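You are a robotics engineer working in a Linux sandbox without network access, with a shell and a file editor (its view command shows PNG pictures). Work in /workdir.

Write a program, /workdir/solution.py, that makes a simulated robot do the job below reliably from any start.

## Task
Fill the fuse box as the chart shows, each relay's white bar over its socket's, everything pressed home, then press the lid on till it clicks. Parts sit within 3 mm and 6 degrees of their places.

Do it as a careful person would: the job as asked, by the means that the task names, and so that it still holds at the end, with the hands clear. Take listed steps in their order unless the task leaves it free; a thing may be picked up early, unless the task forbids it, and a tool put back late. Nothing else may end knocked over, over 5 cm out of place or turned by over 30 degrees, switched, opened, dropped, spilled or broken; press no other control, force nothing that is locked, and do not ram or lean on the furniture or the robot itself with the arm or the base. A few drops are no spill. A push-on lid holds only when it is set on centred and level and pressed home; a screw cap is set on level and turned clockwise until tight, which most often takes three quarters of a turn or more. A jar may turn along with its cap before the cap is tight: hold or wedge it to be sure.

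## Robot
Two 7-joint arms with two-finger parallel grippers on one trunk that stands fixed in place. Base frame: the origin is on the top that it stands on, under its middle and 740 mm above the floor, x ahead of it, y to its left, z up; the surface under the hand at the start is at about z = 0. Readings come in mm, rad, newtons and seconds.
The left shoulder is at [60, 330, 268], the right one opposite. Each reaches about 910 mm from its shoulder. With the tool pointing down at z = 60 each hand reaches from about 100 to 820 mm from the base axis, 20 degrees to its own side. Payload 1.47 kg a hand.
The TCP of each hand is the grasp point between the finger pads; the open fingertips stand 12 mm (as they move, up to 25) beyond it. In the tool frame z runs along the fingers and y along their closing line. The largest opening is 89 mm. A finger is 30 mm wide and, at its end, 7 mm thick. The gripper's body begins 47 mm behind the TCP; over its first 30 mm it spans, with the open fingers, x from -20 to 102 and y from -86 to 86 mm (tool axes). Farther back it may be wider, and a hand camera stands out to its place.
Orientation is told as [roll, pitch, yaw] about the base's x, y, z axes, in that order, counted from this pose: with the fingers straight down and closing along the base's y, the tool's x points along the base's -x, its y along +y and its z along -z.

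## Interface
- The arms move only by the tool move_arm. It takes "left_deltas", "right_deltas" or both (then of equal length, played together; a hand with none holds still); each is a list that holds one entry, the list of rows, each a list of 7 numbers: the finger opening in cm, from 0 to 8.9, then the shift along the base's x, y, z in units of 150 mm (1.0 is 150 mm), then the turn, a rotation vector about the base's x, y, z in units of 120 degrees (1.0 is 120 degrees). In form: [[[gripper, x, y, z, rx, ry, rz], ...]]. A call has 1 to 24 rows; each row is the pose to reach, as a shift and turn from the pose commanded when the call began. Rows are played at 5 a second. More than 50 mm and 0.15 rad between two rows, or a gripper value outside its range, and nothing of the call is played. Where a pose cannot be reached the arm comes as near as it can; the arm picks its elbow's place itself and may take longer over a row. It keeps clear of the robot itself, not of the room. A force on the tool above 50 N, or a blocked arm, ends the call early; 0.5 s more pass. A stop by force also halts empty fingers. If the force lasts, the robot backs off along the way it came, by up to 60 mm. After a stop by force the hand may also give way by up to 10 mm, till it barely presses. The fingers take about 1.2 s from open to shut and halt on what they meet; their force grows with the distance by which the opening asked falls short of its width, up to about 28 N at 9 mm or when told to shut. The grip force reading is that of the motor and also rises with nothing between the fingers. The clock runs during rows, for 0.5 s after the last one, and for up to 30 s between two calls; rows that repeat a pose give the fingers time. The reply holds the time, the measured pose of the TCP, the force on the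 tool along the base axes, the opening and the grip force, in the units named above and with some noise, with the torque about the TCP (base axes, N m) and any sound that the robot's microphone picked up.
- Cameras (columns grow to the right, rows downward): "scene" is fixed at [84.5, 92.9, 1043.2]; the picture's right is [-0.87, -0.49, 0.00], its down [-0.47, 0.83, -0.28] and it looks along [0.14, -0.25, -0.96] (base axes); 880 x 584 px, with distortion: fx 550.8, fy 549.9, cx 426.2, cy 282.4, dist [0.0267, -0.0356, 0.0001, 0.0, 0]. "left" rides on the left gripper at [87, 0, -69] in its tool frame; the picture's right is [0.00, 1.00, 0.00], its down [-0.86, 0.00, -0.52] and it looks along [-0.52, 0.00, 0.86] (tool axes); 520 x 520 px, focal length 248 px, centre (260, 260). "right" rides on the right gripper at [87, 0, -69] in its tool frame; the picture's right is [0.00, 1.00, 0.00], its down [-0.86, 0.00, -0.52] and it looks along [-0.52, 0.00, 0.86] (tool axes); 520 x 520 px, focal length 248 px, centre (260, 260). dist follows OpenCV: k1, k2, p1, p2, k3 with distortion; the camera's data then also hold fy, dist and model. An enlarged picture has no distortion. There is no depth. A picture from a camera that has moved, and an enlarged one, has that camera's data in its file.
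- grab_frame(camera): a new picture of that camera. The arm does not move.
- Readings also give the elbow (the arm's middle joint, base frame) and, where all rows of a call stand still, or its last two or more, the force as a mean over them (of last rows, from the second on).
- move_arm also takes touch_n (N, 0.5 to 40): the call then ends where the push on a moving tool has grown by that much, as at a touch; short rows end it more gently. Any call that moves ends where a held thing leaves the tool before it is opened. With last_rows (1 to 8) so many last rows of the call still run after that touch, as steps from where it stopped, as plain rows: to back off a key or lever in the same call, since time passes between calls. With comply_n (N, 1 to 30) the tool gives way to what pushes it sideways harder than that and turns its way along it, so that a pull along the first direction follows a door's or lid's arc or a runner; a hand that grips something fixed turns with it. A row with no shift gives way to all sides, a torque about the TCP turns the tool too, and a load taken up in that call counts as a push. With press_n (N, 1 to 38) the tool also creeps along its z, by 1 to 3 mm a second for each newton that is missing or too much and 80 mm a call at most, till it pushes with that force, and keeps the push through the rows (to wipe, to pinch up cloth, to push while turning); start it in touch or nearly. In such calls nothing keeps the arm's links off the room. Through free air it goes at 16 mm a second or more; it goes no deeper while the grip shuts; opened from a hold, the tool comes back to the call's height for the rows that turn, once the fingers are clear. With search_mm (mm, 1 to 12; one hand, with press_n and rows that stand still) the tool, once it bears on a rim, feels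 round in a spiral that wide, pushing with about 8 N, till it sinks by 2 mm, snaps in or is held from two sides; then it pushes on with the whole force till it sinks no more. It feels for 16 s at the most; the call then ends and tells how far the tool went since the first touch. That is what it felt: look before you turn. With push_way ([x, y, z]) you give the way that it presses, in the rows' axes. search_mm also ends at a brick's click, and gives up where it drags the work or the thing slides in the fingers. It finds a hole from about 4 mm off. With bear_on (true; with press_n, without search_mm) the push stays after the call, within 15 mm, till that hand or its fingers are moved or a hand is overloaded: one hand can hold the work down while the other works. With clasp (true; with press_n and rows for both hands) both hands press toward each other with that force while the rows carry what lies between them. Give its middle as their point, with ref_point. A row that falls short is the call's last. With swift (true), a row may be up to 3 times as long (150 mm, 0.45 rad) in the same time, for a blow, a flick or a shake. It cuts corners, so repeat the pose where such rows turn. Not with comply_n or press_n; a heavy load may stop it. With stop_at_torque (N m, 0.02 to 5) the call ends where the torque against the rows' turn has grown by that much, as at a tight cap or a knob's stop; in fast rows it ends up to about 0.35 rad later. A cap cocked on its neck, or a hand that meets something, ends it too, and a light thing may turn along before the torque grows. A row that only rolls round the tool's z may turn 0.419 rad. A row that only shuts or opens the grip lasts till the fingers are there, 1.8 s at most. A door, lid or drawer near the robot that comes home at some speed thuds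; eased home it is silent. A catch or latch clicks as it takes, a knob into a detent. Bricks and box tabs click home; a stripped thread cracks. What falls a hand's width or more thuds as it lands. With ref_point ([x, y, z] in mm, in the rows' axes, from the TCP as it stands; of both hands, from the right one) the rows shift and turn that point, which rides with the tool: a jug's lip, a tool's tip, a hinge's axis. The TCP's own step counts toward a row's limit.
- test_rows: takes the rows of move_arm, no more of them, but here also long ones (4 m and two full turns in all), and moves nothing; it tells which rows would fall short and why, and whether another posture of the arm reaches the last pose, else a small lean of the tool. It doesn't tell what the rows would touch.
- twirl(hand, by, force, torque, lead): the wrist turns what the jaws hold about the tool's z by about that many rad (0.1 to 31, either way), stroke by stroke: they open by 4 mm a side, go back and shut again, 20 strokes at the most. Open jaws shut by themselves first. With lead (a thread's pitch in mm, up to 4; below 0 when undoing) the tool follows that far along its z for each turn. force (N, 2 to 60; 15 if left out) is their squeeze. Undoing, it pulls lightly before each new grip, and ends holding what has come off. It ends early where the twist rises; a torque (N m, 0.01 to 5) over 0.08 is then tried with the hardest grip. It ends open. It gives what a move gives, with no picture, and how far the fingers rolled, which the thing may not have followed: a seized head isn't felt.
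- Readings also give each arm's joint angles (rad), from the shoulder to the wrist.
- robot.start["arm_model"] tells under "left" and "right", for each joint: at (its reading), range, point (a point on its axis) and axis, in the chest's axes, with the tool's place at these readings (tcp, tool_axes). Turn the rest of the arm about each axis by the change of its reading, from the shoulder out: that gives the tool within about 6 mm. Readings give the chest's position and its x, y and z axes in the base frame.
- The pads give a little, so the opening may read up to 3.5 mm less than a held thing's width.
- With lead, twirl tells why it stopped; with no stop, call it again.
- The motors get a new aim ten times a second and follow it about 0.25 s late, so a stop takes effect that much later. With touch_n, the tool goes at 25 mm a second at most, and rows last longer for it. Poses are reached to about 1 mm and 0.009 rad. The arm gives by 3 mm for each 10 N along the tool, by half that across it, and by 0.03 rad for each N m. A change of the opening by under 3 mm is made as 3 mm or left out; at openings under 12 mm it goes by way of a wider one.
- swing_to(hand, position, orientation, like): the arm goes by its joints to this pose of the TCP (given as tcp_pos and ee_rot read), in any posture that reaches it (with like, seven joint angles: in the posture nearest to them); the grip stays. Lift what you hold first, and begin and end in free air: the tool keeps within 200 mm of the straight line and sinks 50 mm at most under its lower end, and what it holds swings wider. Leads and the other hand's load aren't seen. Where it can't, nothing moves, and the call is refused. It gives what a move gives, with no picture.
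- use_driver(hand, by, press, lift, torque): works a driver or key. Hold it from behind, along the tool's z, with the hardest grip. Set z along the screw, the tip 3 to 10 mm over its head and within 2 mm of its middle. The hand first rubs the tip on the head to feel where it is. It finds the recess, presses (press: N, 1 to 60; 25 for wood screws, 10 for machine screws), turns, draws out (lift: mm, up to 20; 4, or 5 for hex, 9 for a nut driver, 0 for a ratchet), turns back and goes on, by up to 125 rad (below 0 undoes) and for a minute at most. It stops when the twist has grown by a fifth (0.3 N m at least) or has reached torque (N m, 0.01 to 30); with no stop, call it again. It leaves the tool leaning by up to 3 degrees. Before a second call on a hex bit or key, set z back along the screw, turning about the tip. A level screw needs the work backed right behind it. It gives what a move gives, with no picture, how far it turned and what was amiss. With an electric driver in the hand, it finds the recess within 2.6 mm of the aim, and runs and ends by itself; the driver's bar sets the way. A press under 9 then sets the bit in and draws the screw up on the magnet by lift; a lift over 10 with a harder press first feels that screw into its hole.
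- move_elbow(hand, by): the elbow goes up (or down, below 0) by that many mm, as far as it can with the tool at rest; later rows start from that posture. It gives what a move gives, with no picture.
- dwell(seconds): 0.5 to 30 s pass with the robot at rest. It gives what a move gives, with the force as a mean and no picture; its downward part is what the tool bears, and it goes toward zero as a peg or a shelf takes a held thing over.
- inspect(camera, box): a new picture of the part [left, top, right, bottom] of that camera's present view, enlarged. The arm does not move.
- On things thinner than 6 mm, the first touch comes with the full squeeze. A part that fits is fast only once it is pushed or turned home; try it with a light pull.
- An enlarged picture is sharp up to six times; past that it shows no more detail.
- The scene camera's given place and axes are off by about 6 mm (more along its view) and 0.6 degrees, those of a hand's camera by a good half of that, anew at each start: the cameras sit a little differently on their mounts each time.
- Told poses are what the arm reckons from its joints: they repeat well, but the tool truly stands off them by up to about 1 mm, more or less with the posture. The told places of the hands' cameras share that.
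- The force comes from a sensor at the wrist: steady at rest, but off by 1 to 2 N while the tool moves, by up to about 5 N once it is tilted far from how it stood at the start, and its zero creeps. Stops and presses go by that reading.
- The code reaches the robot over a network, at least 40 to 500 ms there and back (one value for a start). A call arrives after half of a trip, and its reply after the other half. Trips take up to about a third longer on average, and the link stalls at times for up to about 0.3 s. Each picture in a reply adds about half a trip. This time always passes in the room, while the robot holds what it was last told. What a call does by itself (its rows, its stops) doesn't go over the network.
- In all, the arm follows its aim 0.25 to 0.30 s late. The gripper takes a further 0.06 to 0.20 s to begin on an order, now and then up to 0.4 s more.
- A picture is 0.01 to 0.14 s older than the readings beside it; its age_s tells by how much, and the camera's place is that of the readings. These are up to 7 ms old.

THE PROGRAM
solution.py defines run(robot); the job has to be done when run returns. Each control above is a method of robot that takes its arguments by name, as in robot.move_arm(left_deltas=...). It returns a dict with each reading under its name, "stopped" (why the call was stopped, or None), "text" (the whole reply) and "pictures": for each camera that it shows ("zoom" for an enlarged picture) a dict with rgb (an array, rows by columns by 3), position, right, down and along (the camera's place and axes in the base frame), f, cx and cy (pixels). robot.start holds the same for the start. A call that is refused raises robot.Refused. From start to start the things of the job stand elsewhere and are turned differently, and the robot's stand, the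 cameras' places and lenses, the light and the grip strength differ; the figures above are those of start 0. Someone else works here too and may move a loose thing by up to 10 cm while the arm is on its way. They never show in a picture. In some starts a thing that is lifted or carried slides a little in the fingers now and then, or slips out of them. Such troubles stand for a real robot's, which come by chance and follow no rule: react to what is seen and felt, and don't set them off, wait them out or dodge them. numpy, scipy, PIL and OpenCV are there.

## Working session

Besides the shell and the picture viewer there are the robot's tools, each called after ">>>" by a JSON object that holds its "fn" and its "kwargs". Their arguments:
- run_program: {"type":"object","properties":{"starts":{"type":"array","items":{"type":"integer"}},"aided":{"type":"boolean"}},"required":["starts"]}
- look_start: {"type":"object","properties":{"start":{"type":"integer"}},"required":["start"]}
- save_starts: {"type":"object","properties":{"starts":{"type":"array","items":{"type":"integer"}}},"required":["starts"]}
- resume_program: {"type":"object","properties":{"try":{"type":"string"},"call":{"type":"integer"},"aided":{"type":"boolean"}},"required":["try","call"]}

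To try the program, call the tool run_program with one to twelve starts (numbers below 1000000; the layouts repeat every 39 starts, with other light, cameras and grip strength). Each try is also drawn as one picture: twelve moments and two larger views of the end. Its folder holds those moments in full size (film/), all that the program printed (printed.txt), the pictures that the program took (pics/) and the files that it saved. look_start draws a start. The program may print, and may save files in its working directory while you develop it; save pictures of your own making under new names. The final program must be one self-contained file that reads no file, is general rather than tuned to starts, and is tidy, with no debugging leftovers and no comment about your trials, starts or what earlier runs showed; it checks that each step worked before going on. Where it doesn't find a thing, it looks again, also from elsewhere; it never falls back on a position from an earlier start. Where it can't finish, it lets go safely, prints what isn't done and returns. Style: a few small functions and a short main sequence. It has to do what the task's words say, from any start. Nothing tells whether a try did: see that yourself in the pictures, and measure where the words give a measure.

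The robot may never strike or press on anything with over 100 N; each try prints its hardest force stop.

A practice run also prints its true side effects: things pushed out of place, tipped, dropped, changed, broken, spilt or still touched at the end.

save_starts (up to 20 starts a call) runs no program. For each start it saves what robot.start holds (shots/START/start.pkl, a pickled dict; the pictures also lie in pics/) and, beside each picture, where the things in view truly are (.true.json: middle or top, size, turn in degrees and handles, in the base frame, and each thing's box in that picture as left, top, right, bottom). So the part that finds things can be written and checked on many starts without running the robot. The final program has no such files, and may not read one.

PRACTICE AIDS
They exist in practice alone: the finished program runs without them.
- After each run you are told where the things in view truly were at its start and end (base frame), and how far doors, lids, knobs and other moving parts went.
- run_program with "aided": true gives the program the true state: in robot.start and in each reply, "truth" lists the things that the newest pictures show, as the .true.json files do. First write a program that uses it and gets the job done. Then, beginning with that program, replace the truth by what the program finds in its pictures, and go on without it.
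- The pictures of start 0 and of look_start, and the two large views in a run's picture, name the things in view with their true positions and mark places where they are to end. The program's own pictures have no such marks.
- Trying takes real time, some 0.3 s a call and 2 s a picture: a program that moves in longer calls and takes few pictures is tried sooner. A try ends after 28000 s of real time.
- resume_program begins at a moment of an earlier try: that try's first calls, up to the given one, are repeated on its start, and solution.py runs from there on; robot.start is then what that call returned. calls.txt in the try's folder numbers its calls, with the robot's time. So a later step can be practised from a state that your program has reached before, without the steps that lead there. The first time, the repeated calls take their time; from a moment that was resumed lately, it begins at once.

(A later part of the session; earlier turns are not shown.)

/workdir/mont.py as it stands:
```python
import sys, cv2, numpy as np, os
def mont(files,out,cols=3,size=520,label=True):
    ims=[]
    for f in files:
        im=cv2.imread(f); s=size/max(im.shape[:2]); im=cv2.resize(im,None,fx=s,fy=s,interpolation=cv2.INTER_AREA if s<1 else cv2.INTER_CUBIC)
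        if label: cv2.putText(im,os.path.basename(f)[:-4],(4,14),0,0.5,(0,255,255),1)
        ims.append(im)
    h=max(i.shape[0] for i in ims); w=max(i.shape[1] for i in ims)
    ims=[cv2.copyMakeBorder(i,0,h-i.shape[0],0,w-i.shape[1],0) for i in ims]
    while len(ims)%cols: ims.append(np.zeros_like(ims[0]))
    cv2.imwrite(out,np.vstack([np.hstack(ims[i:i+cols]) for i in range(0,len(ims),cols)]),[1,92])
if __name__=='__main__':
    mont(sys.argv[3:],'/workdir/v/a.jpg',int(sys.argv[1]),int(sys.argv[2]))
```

```bash
cd /workdir; for s in 0 8 17 29; do echo == $s; grep -v recognise runs/013_start$s/trace.txt | cut -c1-200 | sed -n '2,12p'; done; python3 mont.py 4 400 $(ls runs/013_start0/o*lid.jpg | head -2) $(ls runs/013_start29/o*lid.jpg | head -2)
```

```text
== 0
[20 47s] calib left [ 272.3 -239.8    0. ] [-0.1  0.  -0. ] [-1.8  0.5 -4.8  0.  -0.1  0. ]
[28 65s] calib right [ 272.5 -239.6    0. ] [ 0.  0. -0.] [ 2.1 -3.2  1.2 -0.2 -0.1 -0.1]
[73 192s] MISSING []
[75 197s] lid [ 219.5 -417.4   -0. ] [-0.5 -0.   0. ] 0.7s
[78 209s]   box corr [ 0.  -0.3 -0. ] [ 0.   0.  -0.1]
[81 217s]   lid fit [ 218.3 -417.8   -0. ] [-0.7 -0.   0. ] change [ 1.8 -0.4  0.   0.  -0.  -0.2] 0.50 [([174.0, -462.0, 39.0], 179.0)]
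[83 219s]  move right {'touch_n': 6} [ 217.9 -417.6   84.4] F [ 0.1  0.3 -0.2] open 40.0  []
[84 223s]  grip right 0.0 22.2 [-0.1  0.2 -0.1]
[84 223s] PRINT Setback: the fingers missed the lid's handle
[87 230s] lid [ 175.4 -461.8   -0. ] [89.3 -0.  -0. ] 0.7s
[89 236s]   box corr [ 0.1 -0.2  0.2] [-0.   0.  -0.1]
== 8
[16 39s] calib left [271.5  60.   -0. ] [-0.1  0.  -0. ] [ 0.6 -1.6 -1.3  0.   0.2  0.1]
[24 58s] calib right [271.1  59.2  -0. ] [ 0.1  0.  -0. ] [ 2.8 -2.1  1.  -0.3  0.1 -0.1]
[52 148s] MISSING []
[54 156s] lid [ 148.6 -152.7   -0. ] [75.2  0.   0. ] 0.7s
[57 166s]   box corr [ 0.4  0.5 -0.2] [-0.3 -0.   0. ]
[60 170s]   lid fit [ 148.  -152.8   -0. ] [75.4  0.   0. ] change [-0.6 -0.1 -0.  -0.   0.   0.2] 0.85 [([149.0, -152.0, 39.0], 165.0)]
[62 172s]  move left {'touch_n': 6} [ 148.2 -152.7   83.3] F [ 0.2 -0.2  0.4] open 40.1  []
[63 175s]  grip left 16.1 27.7 [ 0.2 -0.3  0.6]
[63 175s] PRINT Setback: the fingers missed the lid's handle
[67 180s] lid [ 148.  -153.2    0. ] [75. -0. -0.] 0.7s
[69 183s]   box corr [0.4 0.6 0.1] [-0.3 -0.   0. ]
== 17
[16 42s] calib left [272.2  59.7   0. ] [0. 0. 0.] [ 2.   0.3 -4.  -0.5  0.1 -0. ]
[24 62s] calib right [271.6  60.    0. ] [0. 0. 0.] [-1.2 -0.3  3.5  0.2 -0.3 -0.1]
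[48 151s] MISSING []
[50 157s] lid [ 171.2 -157.     0. ] [57.9 -0.   0. ] 0.8s
[53 167s]   box corr [ 0.5 -0.3 -0.5] [-0.1  0.  -0.1]
[56 171s]   lid fit [ 172.2 -158.1   -1.6] [57.5 -0.   0. ] change [-0.3  1.6 -0.  -0.  -0.  -0.5] 0.85 [([173.0, -157.0, 39.0], 148.0)]
[58 173s]  move left {'touch_n': 6} [ 172.3 -158.2   82.9] F [ 0.3 -0.4  0.1] open 40.1  []
[59 176s]  grip left 16.0 28.0 [ 0.2 -0.3  0.2]
[59 176s] PRINT Setback: the fingers missed the lid's handle
[63 181s] lid [ 170.5 -158.7   -0. ] [57.1  0.  -0. ] 0.7s
[65 186s]   box corr [ 0.3 -0.5 -0.4] [-0.1  0.1 -0. ]
== 29
[16 41s] calib left [ 272.  -140.5    0. ] [ 0.  0. -0.] [ 3.8  1.   0.4 -0.1  0.3  0. ]
[24 58s] calib right [ 272.2 -140.2    0. ] [-0.2  0.  -0. ] [-2.   0.1 -0.  -0.1  0.1  0.1]
[52 139s] MISSING []
[57 148s] lid [ 286.4 -400.6   -0. ] [20.1 -0.  -0. ] 1.0s
[59 150s]   box corr [-0.1 -0.2  0.1] [-0.   0.1  0.1]
[62 154s]   lid fit [ 286.1 -400.8   -0. ] [20. -0. -0.] change [-0.3 -0.3 -0.  -0.  -0.  -0.1] 0.80 [([286.0, -400.0, 39.0], -70.0)]
[64 155s]  move right {'touch_n': 6} [ 285.9 -400.6   84.3] F [-0.3  0.  -0.3] open 39.9  []
[65 159s]  grip right 15.8 27.6 [-0.2  0.2 -0.2]
[65 159s] PRINT Setback: the fingers missed the lid's handle
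[69 163s] lid [ 289.1 -407.5    0. ] [ 5.4  0.  -0. ] 0.7s
[71 166s]   box corr [-0.1 -0.   0.1] [-0.   0.1  0.1]
```

View /workdir/v/a.jpg

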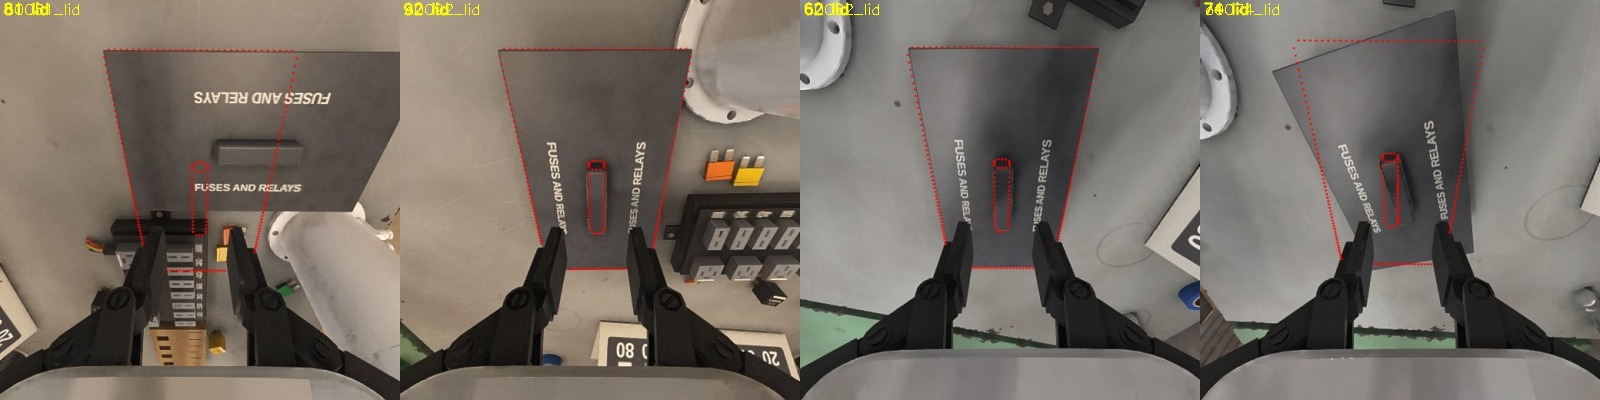

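```bash
cd /workdir; ls runs/013_start0/pics | sed -n '7,14p'; cat runs/013_start0/pics/$(ls runs/013_start0/pics | grep json | sed -n 8p) | head -c 600; echo; cat t9.py; grep -c recognise runs/013_start*/trace.txt; grep recognise runs/013_start0/trace.txt | cut -c1-130
```

```text
004_left.json
004_left.png
010_right.json
010_right.png
013_right.json
013_right.png
014_zoom.json
014_zoom.png
{"position": [273.5, -364.0, 240.7], "right": [-1.0, -0.0021, -0.0002], "down": [-0.0019, 0.8585, 0.5128], "along": [-0.0009, 0.5128, -0.8585], "f": 545.3, "cx": 262.2, "cy": 260.0, "age_s": 0.046}
from off import *
L=lib('a_shapes','b_sight')
for f in sorted(glob.glob(sys.argv[1])):
    d=pickle.load(open(f,'rb'))
    if not d['log']: continue
    H={n:FH(n) for n in ('left','right')}
    V=[mkview(L,e,H) for e in d['log'][:3]]
    t=time.time(); box=L.locate(L.BOX,V[:2]); hol=L.locate(L.HOLDER,V[:2],[box]); lid=L.locate(L.LID,V[:2],[box,hol]); ch=L.locate(L.CHART,V[2:],[box])
    T={t['name']:t for t in d['truth']}
    print(f[5:-9],[x and round(float(x.quality),2) for x in (box,hol,lid,ch)],'box',d['boxes'] and (box.frame-d['boxes']['left'])[:2,3],'lid',lid and 'fuse box lid' in T and lid.frame[:2,3]-T['fuse box lid']['centre'][:2],round(time.time()-t,1))
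runs/013_start0/trace.txt:35
runs/013_start17/trace.txt:19
runs/013_start29/trace.txt:21
runs/013_start8/trace.txt:23
[32 68s]   recognise the blue relay [454.9 -44.   24.5] [ 1.8 -0.  -0. ] merit 146 0.81 3.3s vs horn relay [ 0.9  1.  -0.4] tilt 0
[33 68s]   recognise the green fuse [  67.9 -191.5    4.2] [40.8 87.  -0. ] merit 136 0.83 0.9s vs green blade fuse [ 0.3  0.5 -0.
[34 68s]   recognise the yellow relay [184.4 -31.2  24.4] [-152.3    0.    -0. ] merit 148 0.86 3.5s vs flasher relay [ 0.4  0.8 -
[35 68s]   recognise the black relay [  99.4 -387.9   14. ] [ 23.9   0.  -90. ] merit 26 0.33 12.1s vs orange blade fuse [-67.2 -7
[36 68s]   recognise the blue fuse [403.4 -41.6   4.2] [124.4  87.   -0. ] merit 136 0.83 3.5s vs blue blade fuse [ 0.9  1.4 -0.1]
[37 68s]   recognise the green fuse [ 291.7 -106.1    7.4] [ 61.1 -72.5  -0.3] merit 122 0.82 10.2s vs green blade fuse [0.6 1.  0
[38 68s]   recognise the black relay [ 339.6 -293.6   42.6] [88.8 -0.   0. ] merit 38 0.39 13.0s vs lamp relay [ -49.4 -111.6   17
[39 68s]   recognise the white fuse [ 183.2 -284.     4.2] [ 0.3 87.   0. ] merit 112 0.78 1.0s vs yellow blade fuse [ 0.1  0.9 -0
[40 68s]   recognise the black relay [ 265.1 -401.3   14. ] [-90.9 -90.    0. ] merit -0 0.30 2.5s 
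[41 68s]   recognise the white fuse [439.7  78.6   4.2] [102.4  87.   -0. ] merit 126 0.81 0.9s vs white blade fuse [ 1.   1.6 -0.
[42 68s]   recognise the black relay [85.  47.9 24.4] [ 0.1  0.  -0. ] merit 158 0.81 2.5s vs lamp relay [-0.   0.9 -0.5] tilt 0
[43 68s]   recognise the black relay [27.6 66.1 14. ] [ 13.5 -90.  166.8] merit 71 0.61 10.7s vs lamp relay [-63.3  19.   -5. ] ti
[44 68s]   recognise the orange fuse [ 174.9 -320.1    4.2] [ 4. 87.  0.] merit 67 0.74 0.7s vs orange blade fuse [-0.1  0.5 -0.1]
[45 68s]   recognise the black relay [ 216.  -394.5   24.4] [89.1 -0.   0. ] merit -12 0.22 1.8s 
[46 68s]   recognise the white fuse [ 170.  -345.9    4.2] [-86.7  87.    0. ] merit 1 0.21 0.7s 
[47 68s]   recognise the black relay [ 206.6 -409.5   14. ] [89.6 90.   0. ] merit 4 0.32 1.7s 
[48 68s]   recognise the black relay [   2.3 -318.2   14. ] [-64.9 -90.    0. ] merit 12 0.46 1.4s 
[49 68s]   recognise the black relay [ 264.7 -326.4   59.7] [175.9 -90.    0. ] merit -2 0.32 1.8s 
[50 68s]   recognise the black relay [40.  15.4 24.5] [16.3 -0.   0. ] merit 8 0.33 1.5s 
[51 68s]   recognise the black relay [ 269.9 -133.7   42.7] [  38.5    0.  -180. ] merit 14 0.32 1.8s 
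[52 68s]   recognise the white fuse [ 168.6 -252.5    4.2] [179.1  87.    0. ] merit -21 0.07 0.7s 
[55 162s]   recognise the red fuse [ 41.3 171.3   4.2] [-69.  87.  -0.] merit 138 0.81 0.6s vs red blade fuse [ 2.1  1.  -0.1] til
[56 162s]   recognise the black relay [-11.4  39.7  14. ] [  9.9  -0.  -90. ] merit -10 0.20 1.6s 
[57 162s]   recognise the black relay [ 389.8 -181.4   24.4] [163.  -0.  -0.] merit 174 0.81 1.9s vs lamp relay [ 0.8  0.6 -0.5] t
[58 162s]   recognise the white fuse [115.9 370.2  23.2] [-133.   -0.    0.] merit -34 0.18 0.6s 
[59 162s]   recognise the orange fuse [110.4 406.5  23.1] [-89.9   0.    0. ] merit 7 0.23 0.6s 
[60 162s]   recognise the white fuse [108.8 360.5   4.2] [26.2 87.  -0. ] merit 2 0.32 0.6s 
[63 176s]   recognise the white fuse [122.9 393.1   4.2] [-59.5  87.    0. ] merit -27 0.17 0.6s 
[64 176s]   recognise the white fuse [ 161.8 -247.9   23.1] [ 2.8 -0.  -0. ] merit -29 0.06 0.7s 
[65 176s]   recognise the white fuse [ 362.6 -270.2   23.2] [66.6  0.  -0. ] merit -50 0.06 0.7s 
[66 176s]   recognise the white fuse [ 429.6 -221.4   23.2] [-98.   0.  -0.] merit -19 0.04 0.6s 
[67 176s]   recognise the white fuse [114.7 266.5  23.2] [-7.2  0.   0. ] merit -20 0.25 0.6s 
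[68 176s]   recognise the white fuse [ 102.  -293.5    4.2] [43.9 87.   0. ] merit 4 0.32 0.6s 
[69 176s]   recognise the white fuse [  30.  -277.    23.2] [-51.4  -0.    0. ] merit 2 0.32 0.5s 
[73 192s]   recognise the orange fuse [ 174.5 -319.7    4.2] [ 4. 87. -0.] merit 136 0.84 0.7s vs orange blade fuse [-0.6  0.9 -0.
```

```bash
cd /workdir; R=runs/013_start0; python3 mont.py 4 400 $R/o0043_rec.jpg $R/o0035_rec.jpg $R/o0038_rec.jpg $R/o0044_rec.jpg $R/o0039_rec.jpg $R/pics/031_right.png $R/pics/075_*.png runs/013_start29/pics/069_*.png; ls $R/pics/03[01]* $R/pics/075*
```

```text
runs/013_start0/pics/075_zoom.json
runs/013_start0/pics/075_zoom.png[ WARN:0@0.020] global loadsave.cpp:275 findDecoder imread_('runs/013_start0/pics/031_right.png'): can't open/read file: check file path/integrity
Traceback (most recent call last):
  File "/workdir/mont.py", line 13, in <module>
    mont(sys.argv[3:],'/workdir/v/a.jpg',int(sys.argv[1]),int(sys.argv[2]))
    ~~~~^^^^^^^^^^^^^^^^^^^^^^^^^^^^^^^^^^^^^^^^^^^^^^^^^^^^^^^^^^^^^^^^^^^
  File "/workdir/mont.py", line 5, in mont
    im=cv2.imread(f); s=size/max(im.shape[:2]); im=cv2.resize(im,None,fx=s,fy=s,interpolation=cv2.INTER_AREA if s<1 else cv2.INTER_CUBIC)
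                                 ^^^^^^^^
AttributeError: 'NoneType' object has no attribute 'shape'
ls: cannot access 'runs/013_start0/pics/03[01]*': No such file or directory
```

View /workdir/v/a.jpg

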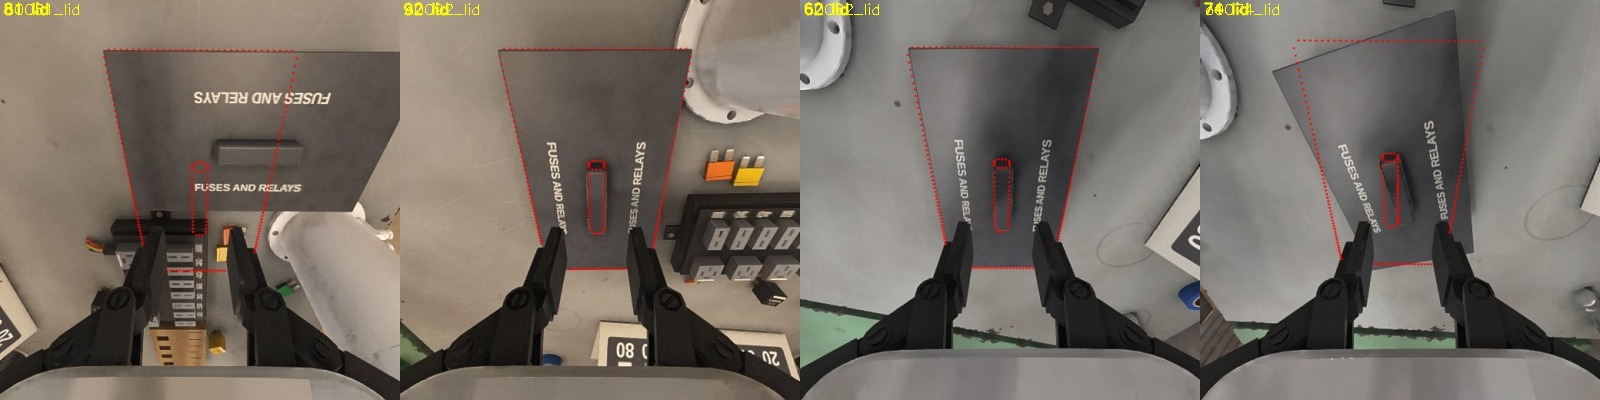

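```bash
cd /workdir; R=runs/013_start0; ls $R/pics | grep png | grep -v zoom | tr '\n' ' '; grep -n grab_frame $R/calls.txt | cut -d: -f1 | tr '\n' ' '; echo;  ls runs/013_start29/pics | grep png | grep -v zoom | tr '\n' ' '; grep -n grab_frame runs/013_start29/calls.txt | cut -d: -f1 | tr '\n' ' '
```

```text
000_left.png 000_right.png 000_scene.png 004_left.png 010_right.png 013_right.png 027_left.png 038_right.png 041_right.png 073_left.png 082_left.png 094_left.png 097_right.png 105_right.png 112_right.png 118_right.png 126_right.png 131_right.png 139_right.png 145_right.png 152_right.png 158_right.png 166_right.png 171_right.png 4 8 10 21 29 31 54 62 72 75 81 87 92 99 104 111 116 123 128 135 140 
000_left.png 000_right.png 000_scene.png 005_left.png 007_right.png 010_left.png 022_left.png 032_right.png 034_right.png 060_left.png 066_right.png 073_right.png 079_right.png 087_right.png 093_right.png 096_right.png 102_right.png 110_right.png 117_left.png 126_right.png 131_right.png 139_right.png 145_right.png 4 6 8 17 25 27 46 51 57 62 69 74 77 82 89 95 103 108 115 120 
```

```bash
cd /workdir; R=runs/013_start0; python3 mont.py 4 400 $R/o0043_rec.jpg $R/o0035_rec.jpg $R/o0038_rec.jpg $R/o0044_rec.jpg $R/o0039_rec.jpg $R/pics/041_right.png $R/pics/097_right.png runs/013_start29/pics/087_right.png; head -30 $R/calls.txt | tr '\n' ';'; head -3 $R/trace.txt
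```

```text
1 0.9 s move_arm;2 2.3 s move_arm;3 4.2 s swing_to;4 4.5 s grab_frame;5 6.3 s swing_to;6 10.8 s swing_to;7 11.8 s swing_to;8 12.0 s grab_frame;9 22.9 s swing_to;10 23.1 s grab_frame;11 24.5 s inspect;12 29.3 s swing_to;13 32.8 s swing_to;14 33.1 s inspect;15 37.6 s swing_to;16 37.9 s inspect;17 39.4 s swing_to;18 45.5 s swing_to;19 46.8 s swing_to;20 47.0 s inspect;21 47.9 s grab_frame;22 51.5 s swing_to;23 57.1 s swing_to;24 57.4 s inspect;25 62.0 s swing_to;26 62.2 s inspect;27 65.0 s swing_to;28 65.3 s inspect;29 66.2 s grab_frame;30 68.4 s swing_to;[11 23s] chart ['black', 'yellow', 'black', 'blue', 'yellow', 'red', 'green', 'blue', 'orange', 'green', 'white'] [ 617.  -267.6  132. ] lid [ 175.1 -462.3]
[20 47s] calib left [ 272.3 -239.8    0. ] [-0.1  0.  -0. ] [-1.8  0.5 -4.8  0.  -0.1  0. ]
[28 65s] calib right [ 272.5 -239.6    0. ] [ 0.  0. -0.] [ 2.1 -3.2  1.2 -0.2 -0.1 -0.1]
```

View /workdir/v/a.jpg

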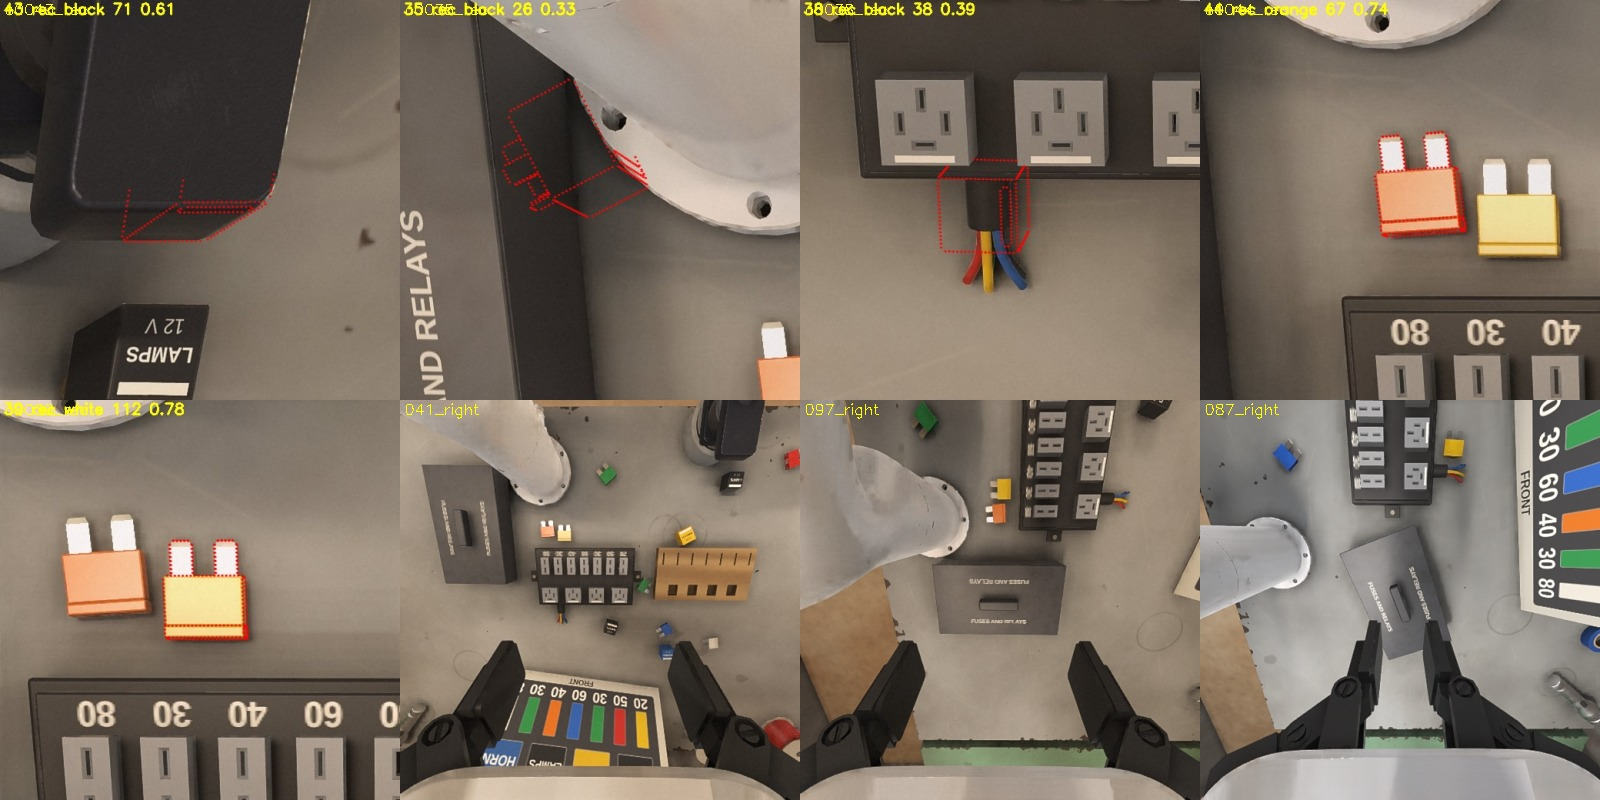

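```bash
cd /workdir && wc -l src/*.py && cat build.sh && cat src/a_shapes.py
```

```text
  228 src/a_shapes.py
  121 src/b_parts.py
  218 src/b_sight.py
  267 src/c_arms.py
  183 src/d_bench.py
  126 src/e_plan.py
  342 src/f_acts.py
   23 src/x_bench.py
   48 src/x_collect.py
   89 src/x_dev.py
    6 src/x_lidonly.py
   25 src/x_probe.py
 1676 total
cd /workdir; cat src/a_shapes.py src/b_sight.py src/b_parts.py src/c_arms.py src/d_bench.py src/e_plan.py src/f_acts.py $* > solution.py; python3 -m py_compile solution.py; python3 -m pyflakes solution.py 2>/dev/null; wc -l solution.py
"""Fill the fuse box as its chart shows, then press the lid on.

Lengths are in mm, poses are 4 x 4 matrices in the base frame. Every thing is
a few blocks of known size; the same blocks serve to find it in the hand
cameras' pictures and to keep the arms clear of it.
"""
import functools
import itertools
from collections import Counter
from types import SimpleNamespace

import cv2
import numpy as np
from scipy.optimize import least_squares
from scipy.spatial.transform import Rotation

X, Y, Z = np.eye(3)


class Setback(Exception):
    """A step did not work out; the caller looks again and tries anew."""


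class NoWay(Setback):
    """An arm finds no way to where it is to go; it has not been stopped."""


# ------------------------------------------------------------------ poses

def pose(at=(0, 0, 0), axes=np.eye(3)):
    result = np.eye(4)
    result[:3, :3], result[:3, 3] = axes, at
    return result


def turn(axis, degrees):
    return pose(axes=Rotation.from_rotvec(np.radians(degrees) * np.asarray(axis)).as_matrix())


def place(frame, points):
    """Points given in a frame (or in a stack of frames), in its parent frame."""
    return np.asarray(points) @ np.swapaxes(frame[..., :3, :3], -1, -2) + (
        frame[:3, 3] if frame.ndim == 2 else frame[..., None, :3, 3])


def unit(vectors):
    return vectors / (np.linalg.norm(vectors, axis=-1, keepdims=True) + 1e-9)


def offset(old, new):
    """Shift and rotation vector that lead from one pose to another."""
    spin = Rotation.from_matrix(new[..., :3, :3] @ np.swapaxes(old[..., :3, :3], -1, -2))
    return np.concatenate([new[..., :3, 3] - old[..., :3, 3], spin.as_rotvec()], -1)


def moved(frame, step):
    """The pose after a shift and a rotation vector about its own origin."""
    step = np.asarray(step, float)
    result = np.broadcast_to(frame, np.broadcast_shapes(frame.shape, step.shape[:-1] + (4, 4))).copy()
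    result[..., :3, :3] = Rotation.from_rotvec(step[..., 3:]).as_matrix() @ frame[..., :3, :3]
    result[..., :3, 3] += step[..., :3]
    return result


def raised(frame, height):
    return pose(height * Z) @ frame


def backed(tool, distance):
    return tool @ pose(-distance * Z)


inv = np.linalg.inv
DOWN = turn(Y, 180)
CAMERA = pose((86.65, 0, -69.6)) @ turn(Y, -31.14) @ turn(Z, 90)


# ----------------------------------------------------------------- shapes

def block(x, y, half_x, half_y, bottom, top):
    return (x - half_x, y - half_y, bottom), (x + half_x, y + half_y, top)


def mark(x, y, half_x, half_y, z):
    return block(x, y, half_x, half_y, z, z)


def grid(x, y, z):
    return np.array(list(itertools.product(*map(np.atleast_1d, (x, y, z)))), float)


class Shape:
    """Blocks and flat marks on them, with points along all their edges; the first blocks may be rounded.
    The skin is points on the first block's faces, each with its patch (normal times area)."""

    def __init__(self, blocks, marks=(), spacing=4, radii=()):
        self.low, self.high = np.array(blocks, float).transpose(1, 0, 2)
        points, ways, bevels = [], [], []
        for (low, high), radius in itertools.zip_longest(np.array([*blocks, *marks], float), radii, fillvalue=0):
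            for axis in np.flatnonzero(high - low > 1):
                spans = [np.unique(ends) for ends in zip(low, high)]
                count = max(1, int((high - low)[axis] / spacing))
                spans[axis] = np.linspace(low[axis], high[axis], count + 2)[1:-1]
                points.append(grid(*spans))
                ways.append(np.tile(np.eye(3)[axis], (len(points[-1]), 1)))
                bevels.append(radius * np.sign(2 * points[-1] - low - high) * (1 - ways[-1]))
        self.points, self.ways, self.bevels = map(np.vstack, (points, ways, bevels))
        self.centre, half = (self.low[0] + self.high[0]) / 2, (self.high[0] - self.low[0]) / 2
        steps = grid(*[(-1, -0.78, -0.26, 0.26, 0.78, 1)] * 3)
        steps = steps[(np.abs(steps) == 1).sum(1) == 1]
        self.skin, self.patches = self.centre + half * steps, np.trunc(steps) * half.prod() / half / 4

    def outline(self, chosen, eye):
        """Where the chosen edge points show from an eye, given the rounding."""
        points, bevels = self.points[chosen], self.bevels[chosen]
        across = unit(np.cross(points - eye, self.ways[chosen])) * np.sign(bevels)
        grazed = np.abs(across.sum(1, keepdims=True)) > 1
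        return points + bevels * (np.where(grazed, np.abs(across), 0.5 ** 0.5) - 1)

    def distance(self, points):
        """How far points lie outside the blocks, up to 100; below zero inside."""
        least, flat = np.full(points.shape[:-1], 100.0), points.reshape(-1, 3)
        near = ((self.low < flat.max(0) + 100) & (self.high > flat.min(0) - 100)).all(1)
        for low, high in zip(self.low[near], self.high[near]):
            out = np.maximum(low - points, points - high)
            least = np.minimum(least, np.linalg.norm(np.maximum(out, 0), axis=-1) + np.minimum(out.max(-1), 0))
        return least

    def hides(self, points, eye):
        ray = (eye - points)[:, None] + 1e-6
        a, b = (self.low + 0.15 - points[:, None]) / ray, (self.high - 0.15 - points[:, None]) / ray
        enter, leave = np.minimum(a, b).max(2), np.maximum(a, b).min(2)
        return ((leave > np.maximum(enter, 0)) & (leave < 1)).any(1)


class Thing:
    def __init__(self, shape, frame, colour=None):
        self.shape, self.frame, self.colour = shape, frame, colour

    def distance(self, points):
        return self.shape.distance(place(inv(self.frame), points))

    def hides(self, points, eye):
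        back = inv(self.frame)
        return self.shape.hides(place(back, points), place(back, eye))


class Balls:
    """Balls that stand for an arm's links."""

    def __init__(self, centres, radii):
        self.centres, self.radii = centres, radii

    def hides(self, points, eye):
        rays, ways = unit(points - eye), self.centres - eye
        along = rays @ ways.T
        return ((along > 0) & (along < np.linalg.norm(points - eye, axis=1)[:, None])
                & ((ways ** 2).sum(1) - along ** 2 < self.radii ** 2)).any(1)


SOCKET_TOP = 45.8
RELAY_SOCKETS = grid(35, [75, 25, -25, -75], SOCKET_TOP)
FUSE_SOCKETS = grid(-27, np.arange(81, -82, -27), SOCKET_TOP)
PINS = [(8.4, 0, 0.4, 3.15), (-8.5, 0, 3.15, 0.4), (0, 8.4, 3.15, 0.4), (0, -8.4, 3.15, 0.4)]
BLADES = [(0, 8.2, 0.4, 4.05), (0, -8.2, 0.4, 4.05)]

RELAY = Shape([block(0, 0, 14, 14, 0, 25.1)] + [block(*pin, -11.9, 0) for pin in PINS],
              [mark(10.2, 0, 1.8, 11.25, 25.6)], 1.5, [0.8])
FUSE = Shape([block(0, 0, 3.65, 14.45, 0, 21.1), block(0, 0, 4.5, 14.55, 17.5, 21.6)]
             + [block(*blade, -12.6, 0) for blade in BLADES], [], 1.5, [0.9, 0.8])
BOX = Shape([block(0, 0, 63.2, 107.2, 0, 22), block(0, 0, 58.5, 102.5, 21, 30)]
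            + [block(x, y, 16.05, 16.05, 29, z) for x, y, z in RELAY_SOCKETS]
            + [block(x, y, 17.05, 8.1, 29, z) for x, y, z in FUSE_SOCKETS],
            [mark(x + 13.65, y, 1.4, 11.05, z) for x, y, z in RELAY_SOCKETS]
            + [mark(x + a, y + b, p + 1.4, q + 1.4, z) for x, y, z in RELAY_SOCKETS for a, b, p, q in PINS]
            + [mark(x + b, y, q + 1.35, p + 1.45, z) for x, y, z in FUSE_SOCKETS for _, b, p, q in BLADES])
BOX_FITTINGS = Shape([block(0, 0, 12, 120.5, 0, 4), block(0, 0, 4, 117.5, 0, 7), block(74, -58, 12, 8.5, 3, 20)])
HOLDER = Shape([block(0, 0, 57.8, 104.7, 0, 20.2)])
LID_TOP, LID_SEAT = 58.3, 22
LID = Shape([block(0, 0, 62.4, 106.5, 0, LID_TOP), block(0, 0, 6, 31.8, LID_TOP, 77.5)])

# The chart's own frame lies in its face: x up the slope, y to the left.
CHART_SLOPE = turn(Y, -62) @ pose(150 * X)
RELAY_TILES = grid(42, [138, 46, -46, -138], 0)
FUSE_TILES = grid(-49, 52.3 * np.arange(3, -4, -1), 0)
CHART = Shape([block(0, 0, 150, 210, -4, 0)],
              [mark(-16.5, 0, 107.5, 190, 0)] + [mark(x, y, 38, 37, 0) for x, y, _ in RELAY_TILES]
              + [mark(x + 28, y, 5.5, 30, 0) for x, y, _ in RELAY_TILES]
              + [mark(x, y, 36.5, 13.5, 0) for x, y, _ in FUSE_TILES], 10)


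def column(x, y, radius, bottom, top):
    """Blocks that fill an upright cylinder."""
    return [block(x, y, radius * np.cos(a), radius * np.sin(a), bottom, top) for a in (0.3, 0.62, 0.95, 1.27)]


def robot_feet(shoulders, berth):
    """The camera post and the arms' bases, these with a berth around them."""
    blocks = column(0, 0, 51, 0, 45) + [block(0, 0, 34, 34, 0, 95), block(-24, 0, 86, 31, 94, 113),
                                        block(-15, 0, 35, 18, 113, 250), block(-75, 0, 55, 18, 250, 600)]
    for x, y, z in shoulders:
        blocks += column(x, y, 65, 0, 11) + column(x, y, 48, 0, z) + column(x, y, 48 + berth, 55, z - 40)
        blocks += [block(x - 65, y, 35, 22, 10, 55)]
    return Thing(Shape(blocks, spacing=500), np.eye(4))


def fingertip(opening):
    """How far the fingertips stand beyond the TCP."""
    return np.sqrt(54 ** 2 - (opening / 2 - 9) ** 2) - 28.7


@functools.cache
def gripper(opening):
    """Fingers, linkage, body and camera in the tool frame."""
    tip, blocks = fingertip(opening), []
    for side in (1, -1):
        for half_x, inner, outer, bottom, top in (
                (15, 0, 6.3, tip - 40, tip), (8, 6, 12.6, tip - 40, tip - 9.5), (17, 2, 18, -50, tip - 39)):
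            blocks.append(block(0, side * (opening + inner + outer) / 2, half_x, (outer - inner) / 2, bottom, top))
    blocks += [block(0, 0, 9, 51 + 0.42 * opening, -70 - 0.3 * opening, tip - 56),
               block(3, 0, 29, 50, -100, -47), block(0, 0, 38, 48, -165, -100),
               block(-44, 0, 13, 18, -121, -80), block(55, 0, 25, 5, -126, -88), block(95, 0, 19, 15, -100, -64)]
    return Shape(blocks, spacing=5)



# Where the chart may stand, as long as it has not been seen.
UNSEEN = Thing(Shape([block(700, 0, 200, 900, 0, 270)], spacing=900), np.eye(4))
```

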